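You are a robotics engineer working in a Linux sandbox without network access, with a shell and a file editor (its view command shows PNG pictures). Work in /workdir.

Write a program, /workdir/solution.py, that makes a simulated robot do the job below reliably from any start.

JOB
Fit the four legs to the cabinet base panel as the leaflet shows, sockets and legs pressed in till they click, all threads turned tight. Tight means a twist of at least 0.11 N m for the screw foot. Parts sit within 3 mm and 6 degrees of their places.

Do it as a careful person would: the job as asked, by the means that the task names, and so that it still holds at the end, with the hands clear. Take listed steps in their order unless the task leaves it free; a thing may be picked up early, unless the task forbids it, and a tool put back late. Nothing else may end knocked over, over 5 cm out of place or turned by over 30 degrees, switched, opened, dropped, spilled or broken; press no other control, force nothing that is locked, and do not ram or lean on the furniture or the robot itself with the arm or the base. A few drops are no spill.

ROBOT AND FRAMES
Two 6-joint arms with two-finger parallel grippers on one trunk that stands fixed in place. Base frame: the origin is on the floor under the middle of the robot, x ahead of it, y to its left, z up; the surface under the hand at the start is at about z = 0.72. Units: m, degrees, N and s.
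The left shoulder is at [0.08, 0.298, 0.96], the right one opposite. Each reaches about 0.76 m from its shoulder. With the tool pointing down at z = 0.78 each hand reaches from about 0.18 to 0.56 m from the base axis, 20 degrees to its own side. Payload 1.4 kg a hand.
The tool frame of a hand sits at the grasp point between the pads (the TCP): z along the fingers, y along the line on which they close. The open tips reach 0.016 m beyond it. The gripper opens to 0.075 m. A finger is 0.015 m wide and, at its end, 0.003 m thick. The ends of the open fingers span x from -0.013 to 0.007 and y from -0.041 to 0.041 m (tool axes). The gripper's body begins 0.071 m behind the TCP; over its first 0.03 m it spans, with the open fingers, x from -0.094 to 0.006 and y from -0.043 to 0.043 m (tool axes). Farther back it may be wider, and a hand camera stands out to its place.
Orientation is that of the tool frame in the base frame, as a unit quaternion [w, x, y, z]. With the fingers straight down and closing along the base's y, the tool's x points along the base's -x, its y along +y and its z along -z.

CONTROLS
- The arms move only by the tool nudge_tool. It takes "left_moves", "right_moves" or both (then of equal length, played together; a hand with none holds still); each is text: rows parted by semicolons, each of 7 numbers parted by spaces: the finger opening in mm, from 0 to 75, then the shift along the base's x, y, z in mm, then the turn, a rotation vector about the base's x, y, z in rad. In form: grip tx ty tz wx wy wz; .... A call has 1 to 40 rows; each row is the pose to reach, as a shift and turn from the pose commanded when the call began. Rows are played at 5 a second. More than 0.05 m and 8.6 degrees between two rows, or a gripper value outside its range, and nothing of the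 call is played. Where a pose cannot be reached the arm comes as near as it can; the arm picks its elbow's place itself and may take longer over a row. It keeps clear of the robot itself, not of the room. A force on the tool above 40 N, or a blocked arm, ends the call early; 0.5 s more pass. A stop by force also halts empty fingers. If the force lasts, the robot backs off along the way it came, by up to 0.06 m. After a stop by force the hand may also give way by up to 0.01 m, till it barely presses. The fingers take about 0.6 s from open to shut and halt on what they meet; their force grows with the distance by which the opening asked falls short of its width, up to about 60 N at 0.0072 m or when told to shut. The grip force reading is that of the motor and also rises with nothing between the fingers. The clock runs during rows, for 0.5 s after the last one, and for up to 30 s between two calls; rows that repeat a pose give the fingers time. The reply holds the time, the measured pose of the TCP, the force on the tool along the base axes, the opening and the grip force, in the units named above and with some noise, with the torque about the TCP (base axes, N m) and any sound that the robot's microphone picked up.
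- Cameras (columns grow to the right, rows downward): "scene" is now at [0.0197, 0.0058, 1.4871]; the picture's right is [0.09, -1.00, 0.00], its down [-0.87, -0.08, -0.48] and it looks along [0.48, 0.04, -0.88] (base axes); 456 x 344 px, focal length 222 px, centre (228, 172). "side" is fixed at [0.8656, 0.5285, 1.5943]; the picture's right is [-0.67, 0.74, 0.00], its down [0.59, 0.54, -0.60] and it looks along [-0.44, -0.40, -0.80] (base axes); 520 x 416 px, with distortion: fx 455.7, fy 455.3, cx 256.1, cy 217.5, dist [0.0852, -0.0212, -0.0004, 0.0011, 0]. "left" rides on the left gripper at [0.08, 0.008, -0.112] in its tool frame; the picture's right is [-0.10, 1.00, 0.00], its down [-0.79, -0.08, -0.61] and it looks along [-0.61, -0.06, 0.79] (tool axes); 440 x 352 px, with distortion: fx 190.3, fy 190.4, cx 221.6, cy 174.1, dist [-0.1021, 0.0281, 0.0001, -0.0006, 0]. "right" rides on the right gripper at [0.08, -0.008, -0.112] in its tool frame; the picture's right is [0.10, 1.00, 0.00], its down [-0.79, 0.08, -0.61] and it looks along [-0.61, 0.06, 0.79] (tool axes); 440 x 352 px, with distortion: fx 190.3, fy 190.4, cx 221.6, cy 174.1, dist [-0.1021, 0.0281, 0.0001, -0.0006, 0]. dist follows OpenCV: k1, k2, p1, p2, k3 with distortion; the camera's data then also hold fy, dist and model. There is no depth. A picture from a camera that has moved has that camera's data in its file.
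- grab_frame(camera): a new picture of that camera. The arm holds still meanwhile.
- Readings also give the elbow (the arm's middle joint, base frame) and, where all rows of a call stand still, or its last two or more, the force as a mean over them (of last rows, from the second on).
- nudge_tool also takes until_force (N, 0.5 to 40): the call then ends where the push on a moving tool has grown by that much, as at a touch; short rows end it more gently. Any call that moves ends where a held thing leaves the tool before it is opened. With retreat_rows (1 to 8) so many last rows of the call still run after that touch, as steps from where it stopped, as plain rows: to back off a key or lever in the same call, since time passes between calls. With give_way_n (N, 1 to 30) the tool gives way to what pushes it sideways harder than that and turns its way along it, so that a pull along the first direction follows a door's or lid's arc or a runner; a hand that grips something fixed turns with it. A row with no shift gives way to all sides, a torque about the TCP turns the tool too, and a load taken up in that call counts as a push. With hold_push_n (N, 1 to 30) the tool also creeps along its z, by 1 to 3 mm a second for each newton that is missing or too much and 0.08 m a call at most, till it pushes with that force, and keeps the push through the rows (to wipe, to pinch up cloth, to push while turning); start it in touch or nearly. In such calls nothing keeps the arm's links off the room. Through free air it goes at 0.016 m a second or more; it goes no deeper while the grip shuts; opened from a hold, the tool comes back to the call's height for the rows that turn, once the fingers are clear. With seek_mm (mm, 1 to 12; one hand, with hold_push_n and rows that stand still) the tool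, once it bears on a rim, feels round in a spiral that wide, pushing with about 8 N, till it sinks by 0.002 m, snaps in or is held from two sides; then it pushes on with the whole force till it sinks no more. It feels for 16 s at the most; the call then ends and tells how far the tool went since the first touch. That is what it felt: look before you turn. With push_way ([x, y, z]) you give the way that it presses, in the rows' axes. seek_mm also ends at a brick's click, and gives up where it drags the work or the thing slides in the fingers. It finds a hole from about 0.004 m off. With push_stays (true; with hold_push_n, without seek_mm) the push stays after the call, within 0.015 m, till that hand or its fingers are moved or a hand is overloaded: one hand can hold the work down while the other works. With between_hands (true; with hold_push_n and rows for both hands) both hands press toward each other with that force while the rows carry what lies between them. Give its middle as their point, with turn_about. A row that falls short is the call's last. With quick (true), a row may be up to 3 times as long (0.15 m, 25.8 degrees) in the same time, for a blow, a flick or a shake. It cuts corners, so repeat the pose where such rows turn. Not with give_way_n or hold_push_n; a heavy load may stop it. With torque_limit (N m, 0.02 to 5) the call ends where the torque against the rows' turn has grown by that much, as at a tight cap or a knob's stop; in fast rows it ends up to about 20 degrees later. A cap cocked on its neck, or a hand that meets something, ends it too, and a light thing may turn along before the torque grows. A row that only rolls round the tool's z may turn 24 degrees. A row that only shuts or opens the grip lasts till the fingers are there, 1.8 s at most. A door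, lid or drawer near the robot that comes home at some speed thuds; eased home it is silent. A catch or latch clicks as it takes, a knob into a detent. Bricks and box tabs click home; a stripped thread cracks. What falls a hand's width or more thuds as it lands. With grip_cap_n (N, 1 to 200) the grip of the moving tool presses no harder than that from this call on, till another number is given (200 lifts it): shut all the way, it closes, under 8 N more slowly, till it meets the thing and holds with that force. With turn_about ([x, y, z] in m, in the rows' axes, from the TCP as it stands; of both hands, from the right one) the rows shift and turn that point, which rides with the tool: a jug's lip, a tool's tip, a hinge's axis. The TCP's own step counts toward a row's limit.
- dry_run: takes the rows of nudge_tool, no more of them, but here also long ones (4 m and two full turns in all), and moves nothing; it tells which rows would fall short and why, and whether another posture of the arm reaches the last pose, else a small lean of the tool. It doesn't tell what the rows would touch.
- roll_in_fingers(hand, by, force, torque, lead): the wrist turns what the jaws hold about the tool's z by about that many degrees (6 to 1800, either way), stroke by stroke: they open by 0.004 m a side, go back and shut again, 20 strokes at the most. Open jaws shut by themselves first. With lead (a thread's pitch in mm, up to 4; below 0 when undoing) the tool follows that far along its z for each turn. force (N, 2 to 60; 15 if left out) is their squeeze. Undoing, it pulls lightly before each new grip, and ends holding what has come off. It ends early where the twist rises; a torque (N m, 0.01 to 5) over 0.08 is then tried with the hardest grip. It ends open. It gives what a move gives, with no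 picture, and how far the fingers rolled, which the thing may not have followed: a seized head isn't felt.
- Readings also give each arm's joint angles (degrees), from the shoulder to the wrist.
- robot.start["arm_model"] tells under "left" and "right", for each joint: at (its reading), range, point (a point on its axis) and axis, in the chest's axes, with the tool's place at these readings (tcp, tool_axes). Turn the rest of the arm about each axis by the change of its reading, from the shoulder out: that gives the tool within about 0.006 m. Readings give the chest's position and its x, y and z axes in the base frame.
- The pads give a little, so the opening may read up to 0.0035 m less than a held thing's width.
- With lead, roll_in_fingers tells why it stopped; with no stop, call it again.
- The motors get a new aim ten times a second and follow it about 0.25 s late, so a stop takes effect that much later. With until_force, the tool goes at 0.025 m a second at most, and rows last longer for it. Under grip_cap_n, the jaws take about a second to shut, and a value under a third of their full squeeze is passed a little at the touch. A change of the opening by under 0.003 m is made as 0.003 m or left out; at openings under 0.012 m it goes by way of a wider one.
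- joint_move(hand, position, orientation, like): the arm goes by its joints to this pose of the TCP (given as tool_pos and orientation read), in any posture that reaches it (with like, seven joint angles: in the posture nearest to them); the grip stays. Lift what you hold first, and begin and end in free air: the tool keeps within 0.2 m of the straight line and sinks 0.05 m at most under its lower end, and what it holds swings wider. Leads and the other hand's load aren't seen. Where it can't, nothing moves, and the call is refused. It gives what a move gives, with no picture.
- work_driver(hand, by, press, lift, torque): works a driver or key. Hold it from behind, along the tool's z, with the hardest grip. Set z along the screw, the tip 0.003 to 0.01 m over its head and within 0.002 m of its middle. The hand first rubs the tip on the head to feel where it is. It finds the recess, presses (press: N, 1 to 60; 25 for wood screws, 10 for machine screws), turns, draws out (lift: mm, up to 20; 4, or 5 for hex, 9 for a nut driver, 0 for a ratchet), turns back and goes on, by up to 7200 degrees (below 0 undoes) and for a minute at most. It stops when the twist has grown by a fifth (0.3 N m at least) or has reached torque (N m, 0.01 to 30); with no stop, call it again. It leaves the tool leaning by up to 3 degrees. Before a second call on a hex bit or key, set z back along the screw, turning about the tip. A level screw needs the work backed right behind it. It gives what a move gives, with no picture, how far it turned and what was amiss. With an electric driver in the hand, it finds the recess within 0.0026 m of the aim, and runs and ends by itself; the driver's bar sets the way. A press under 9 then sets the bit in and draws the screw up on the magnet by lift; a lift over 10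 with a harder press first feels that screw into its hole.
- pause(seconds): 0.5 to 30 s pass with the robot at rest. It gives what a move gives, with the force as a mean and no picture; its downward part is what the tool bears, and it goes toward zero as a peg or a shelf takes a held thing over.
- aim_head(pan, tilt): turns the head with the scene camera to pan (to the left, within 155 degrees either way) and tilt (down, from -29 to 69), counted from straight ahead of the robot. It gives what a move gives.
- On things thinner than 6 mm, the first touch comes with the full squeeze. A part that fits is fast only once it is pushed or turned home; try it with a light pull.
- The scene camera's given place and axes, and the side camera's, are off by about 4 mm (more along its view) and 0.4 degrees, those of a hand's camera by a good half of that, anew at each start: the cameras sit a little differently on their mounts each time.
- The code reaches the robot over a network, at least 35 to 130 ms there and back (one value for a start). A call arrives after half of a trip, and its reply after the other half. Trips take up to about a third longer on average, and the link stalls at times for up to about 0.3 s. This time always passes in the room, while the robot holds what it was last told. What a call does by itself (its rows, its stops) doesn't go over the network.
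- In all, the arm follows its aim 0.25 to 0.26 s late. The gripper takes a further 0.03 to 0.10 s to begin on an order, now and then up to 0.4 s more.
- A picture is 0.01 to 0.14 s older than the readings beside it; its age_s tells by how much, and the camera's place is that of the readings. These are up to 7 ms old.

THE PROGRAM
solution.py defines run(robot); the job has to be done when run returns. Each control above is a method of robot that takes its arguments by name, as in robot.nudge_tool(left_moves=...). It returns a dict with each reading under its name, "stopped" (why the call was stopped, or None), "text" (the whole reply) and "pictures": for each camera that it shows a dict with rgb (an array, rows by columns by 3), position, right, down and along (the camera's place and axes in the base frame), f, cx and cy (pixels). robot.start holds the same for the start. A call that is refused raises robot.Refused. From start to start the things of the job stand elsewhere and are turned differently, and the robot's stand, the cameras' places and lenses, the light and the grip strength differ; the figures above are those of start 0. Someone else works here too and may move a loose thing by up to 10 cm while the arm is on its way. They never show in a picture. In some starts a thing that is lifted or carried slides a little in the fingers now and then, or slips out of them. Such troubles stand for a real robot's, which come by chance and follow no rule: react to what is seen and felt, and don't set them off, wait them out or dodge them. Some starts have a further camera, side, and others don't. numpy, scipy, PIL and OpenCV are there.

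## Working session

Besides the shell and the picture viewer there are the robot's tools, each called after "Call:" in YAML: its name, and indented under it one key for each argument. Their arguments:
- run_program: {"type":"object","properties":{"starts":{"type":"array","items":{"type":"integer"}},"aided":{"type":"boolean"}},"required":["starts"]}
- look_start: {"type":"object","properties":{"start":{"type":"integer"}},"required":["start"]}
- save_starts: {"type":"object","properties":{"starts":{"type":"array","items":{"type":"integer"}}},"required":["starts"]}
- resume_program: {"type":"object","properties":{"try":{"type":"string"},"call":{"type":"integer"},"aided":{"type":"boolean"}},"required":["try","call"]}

Start 0 reads:
time_s: 0.0
left_tool_pos: [0.3786, 0.2618, 0.9405]
left_orientation: [-0.002, 0.001, 1.0, 0.005]
left_contact_force: [-0.3, -0.7, -0.1]
left_moment: [0.0, -0.01, -0.03]
left_gripper_width: 0.0749
left_grasp_force: 0.0
left_joint angles: [6.2, 21.0, 0.0, 88.6, 70.6, 90.6, 6.2]
left_elbow: [0.1739, 0.2881, 1.206]
right_tool_pos: [0.3563, -0.4806, 0.94]
right_orientation: [0.001, 0.002, 1.0, -0.005]
right_contact_force: [0.0, -0.7, -0.7]
right_moment: [-0.02, 0.01, -0.02]
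right_gripper_width: 0.0749
right_grasp_force: 0.0
right_joint angles: [-27.8, 25.1, 0.0, 82.9, 71.6, 90.5, -27.6]
right_elbow: [0.177, -0.3619, 1.199]
chest position: [-0.0, -0.0, 0.96]
chest axes: [[1.0, 0.0, 0.0], [0.0, 1.0, 0.0], [0.0, 0.0, 1.0]]
head pan, tilt: [5.0, 61.2]
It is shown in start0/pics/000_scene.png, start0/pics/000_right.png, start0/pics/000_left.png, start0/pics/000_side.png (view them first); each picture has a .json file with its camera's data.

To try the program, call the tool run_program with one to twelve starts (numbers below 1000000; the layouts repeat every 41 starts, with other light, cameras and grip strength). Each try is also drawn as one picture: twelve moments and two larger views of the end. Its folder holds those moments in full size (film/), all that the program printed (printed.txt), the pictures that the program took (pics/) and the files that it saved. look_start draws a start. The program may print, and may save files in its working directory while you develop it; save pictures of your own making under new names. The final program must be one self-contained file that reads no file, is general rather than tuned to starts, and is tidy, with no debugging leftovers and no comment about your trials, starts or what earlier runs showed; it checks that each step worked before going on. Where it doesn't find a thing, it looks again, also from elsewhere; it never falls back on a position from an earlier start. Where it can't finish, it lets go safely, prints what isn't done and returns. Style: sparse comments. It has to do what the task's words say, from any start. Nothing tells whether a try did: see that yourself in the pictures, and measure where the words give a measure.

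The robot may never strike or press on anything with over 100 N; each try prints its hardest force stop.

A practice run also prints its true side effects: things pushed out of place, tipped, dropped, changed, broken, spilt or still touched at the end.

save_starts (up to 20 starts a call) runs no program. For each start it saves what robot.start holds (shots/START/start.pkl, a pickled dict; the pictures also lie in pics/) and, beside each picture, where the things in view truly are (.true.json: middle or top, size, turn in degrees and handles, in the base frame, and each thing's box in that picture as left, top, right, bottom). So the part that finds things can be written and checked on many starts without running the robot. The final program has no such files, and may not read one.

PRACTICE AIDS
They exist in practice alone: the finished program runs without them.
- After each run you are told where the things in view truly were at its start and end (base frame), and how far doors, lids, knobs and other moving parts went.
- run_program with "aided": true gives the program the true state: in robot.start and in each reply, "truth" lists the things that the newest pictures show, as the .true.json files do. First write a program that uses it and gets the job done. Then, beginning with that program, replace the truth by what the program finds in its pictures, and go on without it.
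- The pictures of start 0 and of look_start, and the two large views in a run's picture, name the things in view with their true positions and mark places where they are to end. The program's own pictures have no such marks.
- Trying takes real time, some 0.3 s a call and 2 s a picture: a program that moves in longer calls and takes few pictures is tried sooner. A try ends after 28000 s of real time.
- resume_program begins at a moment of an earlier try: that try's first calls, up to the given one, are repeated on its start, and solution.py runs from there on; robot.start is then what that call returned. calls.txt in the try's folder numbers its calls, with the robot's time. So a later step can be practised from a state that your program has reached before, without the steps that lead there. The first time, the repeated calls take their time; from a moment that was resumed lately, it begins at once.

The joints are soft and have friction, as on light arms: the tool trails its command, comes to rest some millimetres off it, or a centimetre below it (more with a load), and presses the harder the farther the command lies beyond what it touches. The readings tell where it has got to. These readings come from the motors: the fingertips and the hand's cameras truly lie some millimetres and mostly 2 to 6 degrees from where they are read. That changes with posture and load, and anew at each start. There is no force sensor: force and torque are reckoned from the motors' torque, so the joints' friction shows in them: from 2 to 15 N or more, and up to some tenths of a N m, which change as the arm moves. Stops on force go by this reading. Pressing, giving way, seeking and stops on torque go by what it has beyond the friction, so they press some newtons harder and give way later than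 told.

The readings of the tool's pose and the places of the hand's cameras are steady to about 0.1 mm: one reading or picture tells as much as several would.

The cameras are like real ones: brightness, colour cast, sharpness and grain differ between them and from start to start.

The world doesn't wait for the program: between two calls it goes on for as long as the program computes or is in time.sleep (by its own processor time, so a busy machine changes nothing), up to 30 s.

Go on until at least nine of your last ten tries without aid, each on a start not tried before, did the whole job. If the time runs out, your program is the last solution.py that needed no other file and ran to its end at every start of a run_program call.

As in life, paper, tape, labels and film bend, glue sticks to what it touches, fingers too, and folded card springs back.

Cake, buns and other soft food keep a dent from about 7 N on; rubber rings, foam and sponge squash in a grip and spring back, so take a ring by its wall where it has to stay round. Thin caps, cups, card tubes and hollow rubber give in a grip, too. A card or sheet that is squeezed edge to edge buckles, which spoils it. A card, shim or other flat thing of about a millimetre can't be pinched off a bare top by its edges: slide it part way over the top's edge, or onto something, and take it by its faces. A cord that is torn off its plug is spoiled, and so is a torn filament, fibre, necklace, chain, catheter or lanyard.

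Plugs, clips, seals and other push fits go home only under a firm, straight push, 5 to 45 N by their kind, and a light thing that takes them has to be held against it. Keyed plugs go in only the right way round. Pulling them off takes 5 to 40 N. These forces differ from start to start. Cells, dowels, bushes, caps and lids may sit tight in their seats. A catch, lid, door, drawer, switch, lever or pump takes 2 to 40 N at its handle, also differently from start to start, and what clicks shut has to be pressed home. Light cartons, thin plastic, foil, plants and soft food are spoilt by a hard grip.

```bash
cd /workdir; ls -laR . | head -50; cat start0/pics/*.json; nproc; free -g; python3 -c "import cv2, scipy, numpy; print(cv2.__version__, scipy.__version__, numpy.__version__)"
```

```text
.:
total 16
drwxr-xr-x  4 agent agent 4096 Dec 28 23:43 .
drwxr-xr-x 22 root  root  4096 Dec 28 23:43 ..
drwxr-xr-x  2 agent agent 4096 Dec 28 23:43 pics
drwxr-xr-x  3 agent agent 4096 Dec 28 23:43 start0

./pics:
total 8
drwxr-xr-x 2 agent agent 4096 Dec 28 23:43 .
drwxr-xr-x 4 agent agent 4096 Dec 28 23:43 ..

./start0:
total 12
drwxr-xr-x 3 agent agent 4096 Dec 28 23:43 .
drwxr-xr-x 4 agent agent 4096 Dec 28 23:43 ..
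drwxr-xr-x 2 agent agent 4096 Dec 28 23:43 pics

./start0/pics:
total 1108
drwxr-xr-x 2 agent agent   4096 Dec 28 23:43 .
drwxr-xr-x 3 agent agent   4096 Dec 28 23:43 ..
-rw-r--r-- 1 agent agent    276 Jan  1  1970 000_left.json
-rw-r--r-- 1 agent agent 204837 Jan  1  1970 000_left.png
-rw-r--r-- 1 agent agent    277 Jan  1  1970 000_right.json
-rw-r--r-- 1 agent agent 261437 Jan  1  1970 000_right.png
-rw-r--r-- 1 agent agent    197 Jan  1  1970 000_scene.json
-rw-r--r-- 1 agent agent 274758 Jan  1  1970 000_scene.png
-rw-r--r-- 1 agent agent    275 Jan  1  1970 000_side.json
-rw-r--r-- 1 agent agent 358696 Jan  1  1970 000_side.png
{"position": [0.3003, 0.269, 1.0529], "right": [0.0981, 0.9952, 0.0082], "down": [0.7894, -0.0828, 0.6082], "along": [0.606, -0.0532, -0.7936], "f": 190.3, "cx": 221.6, "cy": 174.1, "fy": 190.4, "dist": [-0.1021, 0.0281, 0.0001, -0.0006, 0], "model": "radial", "age_s": 0.015}{"position": [0.2771, -0.4875, 1.0511], "right": [-0.0942, 0.9954, -0.0123], "down": [0.7861, 0.082, 0.6125], "along": [0.6107, 0.048, -0.7904], "f": 190.3, "cx": 221.6, "cy": 174.1, "fy": 190.4, "dist": [-0.1021, 0.0281, 0.0001, -0.0006, 0], "model": "radial", "age_s": 0.034}{"position": [0.0197, 0.0058, 1.4871], "right": [0.088, -0.9961, 0.0], "down": [-0.8729, -0.0771, -0.4818], "along": [0.4799, 0.0424, -0.8763], "f": 221.5, "cx": 228.0, "cy": 172.0, "age_s": 0.038}{"position": [0.8656, 0.5285, 1.5943], "right": [-0.671, 0.7414, 0.0], "down": [0.5936, 0.5373, -0.5992], "along": [-0.4442, -0.4021, -0.8006], "f": 455.7, "cx": 256.1, "cy": 217.5, "fy": 455.3, "dist": [0.0852, -0.0212, -0.0004, 0.0011, 0], "model": "radial", "age_s": 0.02}2
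               total        used        free      shared  buff/cache   available
Mem:               3           0           3           0           0           3
Swap:              0           0           0
4.12.0 1.16.1 2.3.5
```

View /workdir/start0/pics/000_scene.png

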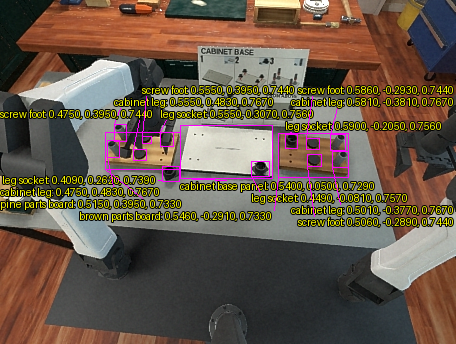

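View /workdir/start0/pics/000_right.png

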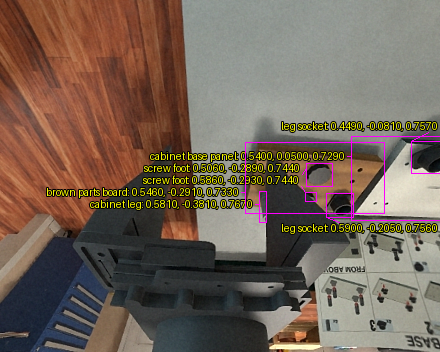

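View /workdir/start0/pics/000_left.png

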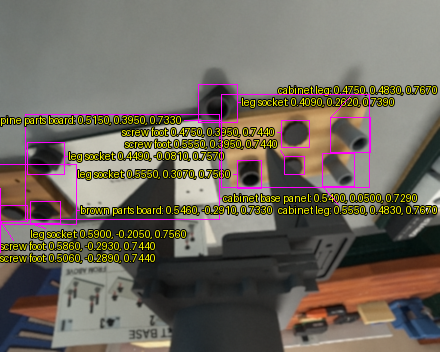

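View /workdir/start0/pics/000_side.png

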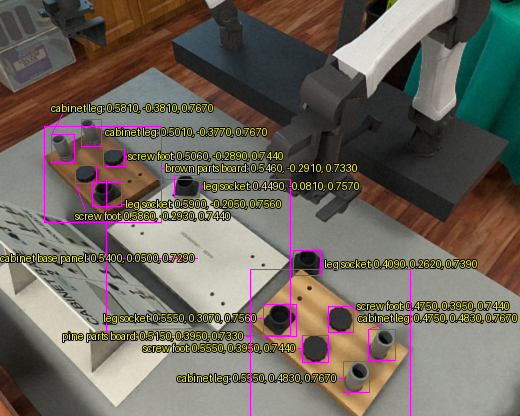

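Call:
save_starts:
  starts: [0,1,2,3,4,5,6,7,8,9,10,11,12,13,14,15,16,17,18,19]

```text
shots/0: start.pkl, pics/000_scene.true.json, pics/000_right.true.json, pics/000_left.true.json, pics/000_side.true.json
shots/1: start.pkl, pics/000_scene.true.json, pics/000_right.true.json, pics/000_left.true.json, pics/000_side.true.json
shots/2: start.pkl, pics/000_scene.true.json, pics/000_right.true.json, pics/000_left.true.json, pics/000_side.true.json
shots/3: start.pkl, pics/000_scene.true.json, pics/000_right.true.json, pics/000_left.true.json, pics/000_side.true.json
shots/4: start.pkl, pics/000_scene.true.json, pics/000_right.true.json, pics/000_left.true.json, pics/000_side.true.json
shots/5: start.pkl, pics/000_scene.true.json, pics/000_right.true.json, pics/000_left.true.json, pics/000_side.true.json
shots/6: start.pkl, pics/000_scene.true.json, pics/000_right.true.json, pics/000_left.true.json, pics/000_side.true.json
shots/7: start.pkl, pics/000_scene.true.json, pics/000_right.true.json, pics/000_left.true.json, pics/000_side.true.json
shots/8: start.pkl, pics/000_scene.true.json, pics/000_right.true.json, pics/000_left.true.json, pics/000_side.true.json
shots/9: start.pkl, pics/000_scene.true.json, pics/000_right.true.json, pics/000_left.true.json, pics/000_side.true.json
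shots/10: start.pkl, pics/000_scene.true.json, pics/000_right.true.json, pics/000_left.true.json, pics/000_side.true.json
shots/11: start.pkl, pics/000_scene.true.json, pics/000_right.true.json, pics/000_left.true.json, pics/000_side.true.json
shots/12: start.pkl, pics/000_scene.true.json, pics/000_right.true.json, pics/000_left.true.json, pics/000_side.true.json
shots/13: start.pkl, pics/000_scene.true.json, pics/000_right.true.json, pics/000_left.true.json, pics/000_side.true.json
shots/14: start.pkl, pics/000_scene.true.json, pics/000_right.true.json, pics/000_left.true.json, pics/000_side.true.json
shots/15: start.pkl, pics/000_scene.true.json, pics/000_right.true.json, pics/000_left.true.json, pics/000_side.true.json
shots/16: start.pkl, pics/000_scene.true.json, pics/000_right.true.json, pics/000_left.true.json, pics/000_side.true.json
shots/17: start.pkl, pics/000_scene.true.json, pics/000_right.true.json, pics/000_left.true.json, pics/000_side.true.json
shots/18: start.pkl, pics/000_scene.true.json, pics/000_right.true.json, pics/000_left.true.json, pics/000_side.true.json
shots/19: start.pkl, pics/000_scene.true.json, pics/000_right.true.json, pics/000_left.true.json, pics/000_side.true.json
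```

Call:
look_start:
  start: 1

```text
time_s: 0.0
left_tool_pos: [0.3866, 0.2338, 0.9403]
left_orientation: [0.002, 0.002, 1.0, -0.004]
left_contact_force: [0.1, 0.0, 0.3]
left_moment: [0.01, 0.02, 0.01]
left_gripper_width: 0.0751
left_grasp_force: 0.0
left_joint angles: [10.0, 23.2, 0.0, 85.5, 71.0, 89.7, 9.8]
left_elbow: [0.1819, 0.279, 1.2032]
right_tool_pos: [0.2701, -0.4456, 0.9803]
right_orientation: [0.0, 0.001, 1.0, -0.005]
right_contact_force: [-0.4, 0.3, -0.1]
right_moment: [-0.04, 0.01, 0.01]
right_gripper_width: 0.0751
right_grasp_force: 0.0
right_joint angles: [-29.5, 4.3, 0.0, 100.1, 75.3, 90.5, -29.4]
right_elbow: [0.0951, -0.3199, 1.223]
chest position: [0.0001, 0.0, 0.96]
chest axes: [[1.0, 0.0, 0.0], [0.0, 1.0, 0.0], [0.0, 0.0, 1.0]]
head pan, tilt: [-2.6, 58.6]
pictures: runs/002_start1/pics/000_scene.png, runs/002_start1/pics/000_right.png, runs/002_start1/pics/000_left.png, runs/002_start1/pics/000_side.png
```

```bash
cd /workdir; ls shots/0/pics; cat shots/0/pics/000_scene.true.json; echo; python3 -c "
import pickle
s=pickle.load(open('shots/0/start.pkl','rb'))
for k,v in s.items():
    if k=='pictures':
        for c,p in v.items(): print(c,{a:(b if a!='rgb' else b.shape) for a,b in p.items()})
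    else: print(k,v)
"
```

```text
000_left.json
000_left.png
000_left.true.json
000_right.json
000_right.png
000_right.true.json
000_scene.json
000_scene.png
000_scene.true.json
000_side.json
000_side.png
000_side.true.json
{"time_s": 0.0, "things": [{"name": "cabinet base panel", "centre": [0.54, 0.05, 0.729], "size": [0.36, 0.22, 0.018], "yaw": -90.0, "tilt": 0, "foot_top_z": [0.72, 0.738], "box": [180, 125, 272, 178]}, {"name": "leg socket", "centre": [0.409, 0.262, 0.739], "size": [0.056, 0.046, 0.038], "yaw": 123.0, "tilt": 0, "foot_top_z": [0.72, 0.758], "box": [162, 166, 179, 181]}, {"name": "leg socket", "centre": [0.555, 0.307, 0.756], "size": [0.056, 0.046, 0.038], "yaw": 0.0, "tilt": 0, "foot_top_z": [0.737, 0.775], "box": [160, 132, 173, 146]}, {"name": "leg socket", "centre": [0.59, -0.205, 0.756], "size": [0.056, 0.046, 0.038], "yaw": 177.0, "tilt": 0, "foot_top_z": [0.737, 0.775], "box": [285, 134, 297, 148]}, {"name": "leg socket", "centre": [0.449, -0.081, 0.757], "size": [0.056, 0.046, 0.038], "yaw": 128.0, "tilt": 0, "foot_top_z": [0.738, 0.776], "box": [251, 161, 269, 176]}, {"name": "cabinet leg", "centre": [0.475, 0.483, 0.767], "size": [0.032, 0.032, 0.085], "yaw": 0.0, "tilt": 0, "foot_top_z": [0.725, 0.81], "box": [107, 140, 119, 157]}, {"name": "cabinet leg", "centre": [0.555, 0.483, 0.767], "size": [0.032, 0.032, 0.085], "yaw": 0.0, "tilt": 0, "foot_top_z": [0.725, 0.81], "box": [114, 124, 126, 141]}, {"name": "cabinet leg", "centre": [0.581, -0.381, 0.767], "size": [0.032, 0.032, 0.085], "yaw": 177.0, "tilt": 0, "foot_top_z": [0.725, 0.81], "box": [330, 134, 345, 150]}, {"name": "cabinet leg", "centre": [0.501, -0.377, 0.767], "size": [0.032, 0.032, 0.085], "yaw": 177.0, "tilt": 0, "foot_top_z": [0.725, 0.81], "box": [332, 151, 348, 167]}, {"name":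 "screw foot", "centre": [0.475, 0.395, 0.744], "size": [0.048, 0.048, 0.034], "yaw": 0.0, "tilt": 0, "foot_top_z": [0.727, 0.761], "box": [133, 149, 146, 160]}, {"name": "screw foot", "centre": [0.555, 0.395, 0.744], "size": [0.048, 0.048, 0.034], "yaw": 0.0, "tilt": 0, "foot_top_z": [0.727, 0.761], "box": [142, 136, 151, 143]}, {"name": "screw foot", "centre": [0.586, -0.293, 0.744], "size": [0.048, 0.048, 0.034], "yaw": 177.0, "tilt": 0, "foot_top_z": [0.727, 0.761], "box": [306, 138, 319, 149]}, {"name": "screw foot", "centre": [0.506, -0.289, 0.744], "size": [0.048, 0.048, 0.034], "yaw": 177.0, "tilt": 0, "foot_top_z": [0.727, 0.761], "box": [307, 154, 321, 166]}, {"name": "pine parts board", "centre": [0.515, 0.395, 0.733], "size": [0.16, 0.26, 0.027], "yaw": 0.0, "tilt": 0, "foot_top_z": [0.72, 0.747], "box": [105, 132, 180, 169]}, {"name": "brown parts board", "centre": [0.546, -0.291, 0.733], "size": [0.16, 0.26, 0.027], "yaw": 177.0, "tilt": 0, "foot_top_z": [0.72, 0.747], "box": [278, 133, 348, 177]}]}
stopped None
text time_s: 0.0
left_tool_pos: [0.3786, 0.2618, 0.9405]
left_orientation: [-0.002, 0.001, 1.0, 0.005]
left_contact_force: [-0.3, -0.7, -0.1]
left_moment: [0.0, -0.01, -0.03]
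left_gripper_width: 0.0749
left_grasp_force: 0.0
left_joint angles: [6.2, 21.0, 0.0, 88.6, 70.6, 90.6, 6.2]
left_elbow: [0.1739, 0.2881, 1.206]
right_tool_pos: [0.3563, -0.4806, 0.94]
right_orientation: [0.001, 0.002, 1.0, -0.005]
right_contact_force: [0.0, -0.7, -0.7]
right_moment: [-0.02, 0.01, -0.02]
right_gripper_width: 0.0749
right_grasp_force: 0.0
right_joint angles: [-27.8, 25.1, 0.0, 82.9, 71.6, 90.5, -27.6]
right_elbow: [0.177, -0.3619, 1.199]
chest position: [-0.0, -0.0, 0.96]
chest axes: [[1.0, 0.0, 0.0], [0.0, 1.0, 0.0], [0.0, 0.0, 1.0]]
head pan, tilt: [5.0, 61.2]
time_s 0.0
left_tool_pos [0.3786, 0.2618, 0.9405]
left_orientation [-0.002, 0.001, 1.0, 0.005]
left_contact_force [-0.3, -0.7, -0.1]
left_moment [0.0, -0.01, -0.03]
left_gripper_width 0.0749
left_grasp_force 0.0
left_joint angles [6.2, 21.0, 0.0, 88.6, 70.6, 90.6, 6.2]
left_elbow [0.1739, 0.2881, 1.206]
right_tool_pos [0.3563, -0.4806, 0.94]
right_orientation [0.001, 0.002, 1.0, -0.005]
right_contact_force [0.0, -0.7, -0.7]
right_moment [-0.02, 0.01, -0.02]
right_gripper_width 0.0749
right_grasp_force 0.0
right_joint angles [-27.8, 25.1, 0.0, 82.9, 71.6, 90.5, -27.6]
right_elbow [0.177, -0.3619, 1.199]
chest position [-0.0, -0.0, 0.96]
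chest axes [[1.0, 0.0, 0.0], [0.0, 1.0, 0.0], [0.0, 0.0, 1.0]]
head pan, tilt [5.0, 61.2]
scene {'position': array([0.0197, 0.0058, 1.4871]), 'right': array([ 0.088 , -0.9961,  0.    ]), 'down': array([-0.8729, -0.0771, -0.4818]), 'along': array([ 0.4799,  0.0424, -0.8763]), 'f': 221.5, 'cx': 228.0, 'cy': 172.0, 'age_s': 0.038, 'rgb': (344, 456, 3)}
right {'position': array([ 0.2771, -0.4875,  1.0511]), 'right': array([-0.0942,  0.9954, -0.0123]), 'down': array([0.7861, 0.082 , 0.6125]), 'along': array([ 0.6107,  0.048 , -0.7904]), 'f': 190.3, 'cx': 221.6, 'cy': 174.1, 'fy': 190.4, 'dist': array([-1.021e-01,  2.810e-02,  1.000e-04, -6.000e-04,  0.000e+00]), 'model': 'radial', 'age_s': 0.034, 'rgb': (352, 440, 3)}
left {'position': array([0.3003, 0.269 , 1.0529]), 'right': array([0.0981, 0.9952, 0.0082]), 'down': array([ 0.7894, -0.0828,  0.6082]), 'along': array([ 0.606 , -0.0532, -0.7936]), 'f': 190.3, 'cx': 221.6, 'cy': 174.1, 'fy': 190.4, 'dist': array([-1.021e-01,  2.810e-02,  1.000e-04, -6.000e-04,  0.000e+00]), 'model': 'radial', 'age_s': 0.015, 'rgb': (352, 440, 3)}
side {'position': array([0.8656, 0.5285, 1.5943]), 'right': array([-0.671 ,  0.7414,  0.    ]), 'down': array([ 0.5936,  0.5373, -0.5992]), 'along': array([-0.4442, -0.4021, -0.8006]), 'f': 455.7, 'cx': 256.1, 'cy': 217.5, 'fy': 455.3, 'dist': array([ 0.0852, -0.0212, -0.0004,  0.0011,  0.    ]), 'model': 'radial', 'age_s': 0.02, 'rgb': (416, 520, 3)}
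arm_model {'left': {'at': [6.24, 21.01, 0.01, 88.64, 70.61, 90.57, 6.16], 'range': [[-148.0, 173.0], [-88.0, 118.0], [0.0, 0.0], [2.0, 175.0], [-88.0, 88.0], [2.0, 178.0], [-118.0, 118.0]], 'point': [[0.06, 0.3, -0.0409], [0.0799, 0.2978, 0.0], [0.0799, 0.2978, 0.0], [0.174, 0.2875, 0.2464], [0.4234, 0.2603, 0.2205], [0.4623, 0.256, 0.1464], [0.4229, 0.2607, 0.1112]], 'axis': [[0.0, 0.0, -1.0], [0.1086, 0.9941, 0.0], [0.0, 0.0, 0.0], [0.1086, 0.9941, 0.0], [0.1086, 0.9941, 0.0], [0.9941, -0.1086, -0.0047], [0.0036, -0.0103, 0.9999]], 'slides': [False, False, False, False, False, False, False], 'tcp': [0.3785, 0.2621, -0.0196], 'tool_axes': [[-1.0, 0.0013, 0.0036], [0.0013, 0.9999, 0.0103], [-0.0036, 0.0103, -0.9999]]}, 'right': {'at': [-27.8, 25.13, 0.0, 82.86, 71.63, 90.48, -27.58], 'range': [[-148.0, 173.0], [-88.0, 118.0], [0.0, 0.0], [2.0, 175.0], [-88.0, 88.0], [2.0, 178.0], [-118.0, 118.0]], 'point': [[0.06, -0.3, -0.0409], [0.0777, -0.3093, 0.0], [0.0777, -0.3093, 0.0], [0.1769, -0.3616, 0.239], [0.3994, -0.4789, 0.2204], [0.4348, -0.4976, 0.1467], [0.3999, -0.4795, 0.1111]], 'axis': [[0.0, 0.0, 1.0], [0.4663, 0.8846, 0.0], [0.0, 0.0, 0.0], [0.4663, 0.8846, 0.0], [0.4663, 0.8846, 0.0], [-0.8846, 0.4663, -0.0067], [0.0021, -0.0105, -0.9999]], 'slides': [False, False, False, False, False, False, False], 'tcp': [0.3562, -0.4807, -0.0199], 'tool_axes': [[-1.0, 0.0038, -0.0021], [0.0038, 0.9999, -0.0105], [0.0021, -0.0105, -0.9999]]}}
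```

Call:
save_starts:
  starts: [20,21,22,23,24,25,26,27,28,29,30,31,32,33,34,35,36,37,38,39]

```text
shots/20: start.pkl, pics/000_scene.true.json, pics/000_right.true.json, pics/000_left.true.json, pics/000_side.true.json
shots/21: start.pkl, pics/000_scene.true.json, pics/000_right.true.json, pics/000_left.true.json, pics/000_side.true.json
shots/22: start.pkl, pics/000_scene.true.json, pics/000_right.true.json, pics/000_left.true.json, pics/000_side.true.json
shots/23: start.pkl, pics/000_scene.true.json, pics/000_right.true.json, pics/000_left.true.json, pics/000_side.true.json
shots/24: start.pkl, pics/000_scene.true.json, pics/000_right.true.json, pics/000_left.true.json, pics/000_side.true.json
shots/25: start.pkl, pics/000_scene.true.json, pics/000_right.true.json, pics/000_left.true.json, pics/000_side.true.json
shots/26: start.pkl, pics/000_scene.true.json, pics/000_right.true.json, pics/000_left.true.json, pics/000_side.true.json
shots/27: start.pkl, pics/000_scene.true.json, pics/000_right.true.json, pics/000_left.true.json, pics/000_side.true.json
shots/28: start.pkl, pics/000_scene.true.json, pics/000_right.true.json, pics/000_left.true.json, pics/000_side.true.json
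shots/29: start.pkl, pics/000_scene.true.json, pics/000_right.true.json, pics/000_left.true.json, pics/000_side.true.json
shots/30: start.pkl, pics/000_scene.true.json, pics/000_right.true.json, pics/000_left.true.json, pics/000_side.true.json
shots/31: start.pkl, pics/000_scene.true.json, pics/000_right.true.json, pics/000_left.true.json, pics/000_side.true.json
shots/32: start.pkl, pics/000_scene.true.json, pics/000_right.true.json, pics/000_left.true.json, pics/000_side.true.json
shots/33: start.pkl, pics/000_scene.true.json, pics/000_right.true.json, pics/000_left.true.json, pics/000_side.true.json
shots/34: start.pkl, pics/000_scene.true.json, pics/000_right.true.json, pics/000_left.true.json, pics/000_side.true.json
shots/35: start.pkl, pics/000_scene.true.json, pics/000_right.true.json, pics/000_left.true.json, pics/000_side.true.json
shots/36: start.pkl, pics/000_scene.true.json, pics/000_right.true.json, pics/000_left.true.json, pics/000_side.true.json
shots/37: start.pkl, pics/000_scene.true.json, pics/000_right.true.json, pics/000_left.true.json, pics/000_side.true.json
shots/38: start.pkl, pics/000_scene.true.json, pics/000_right.true.json, pics/000_left.true.json, pics/000_side.true.json
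shots/39: start.pkl, pics/000_scene.true.json, pics/000_right.true.json, pics/000_left.true.json, pics/000_side.true.json
```

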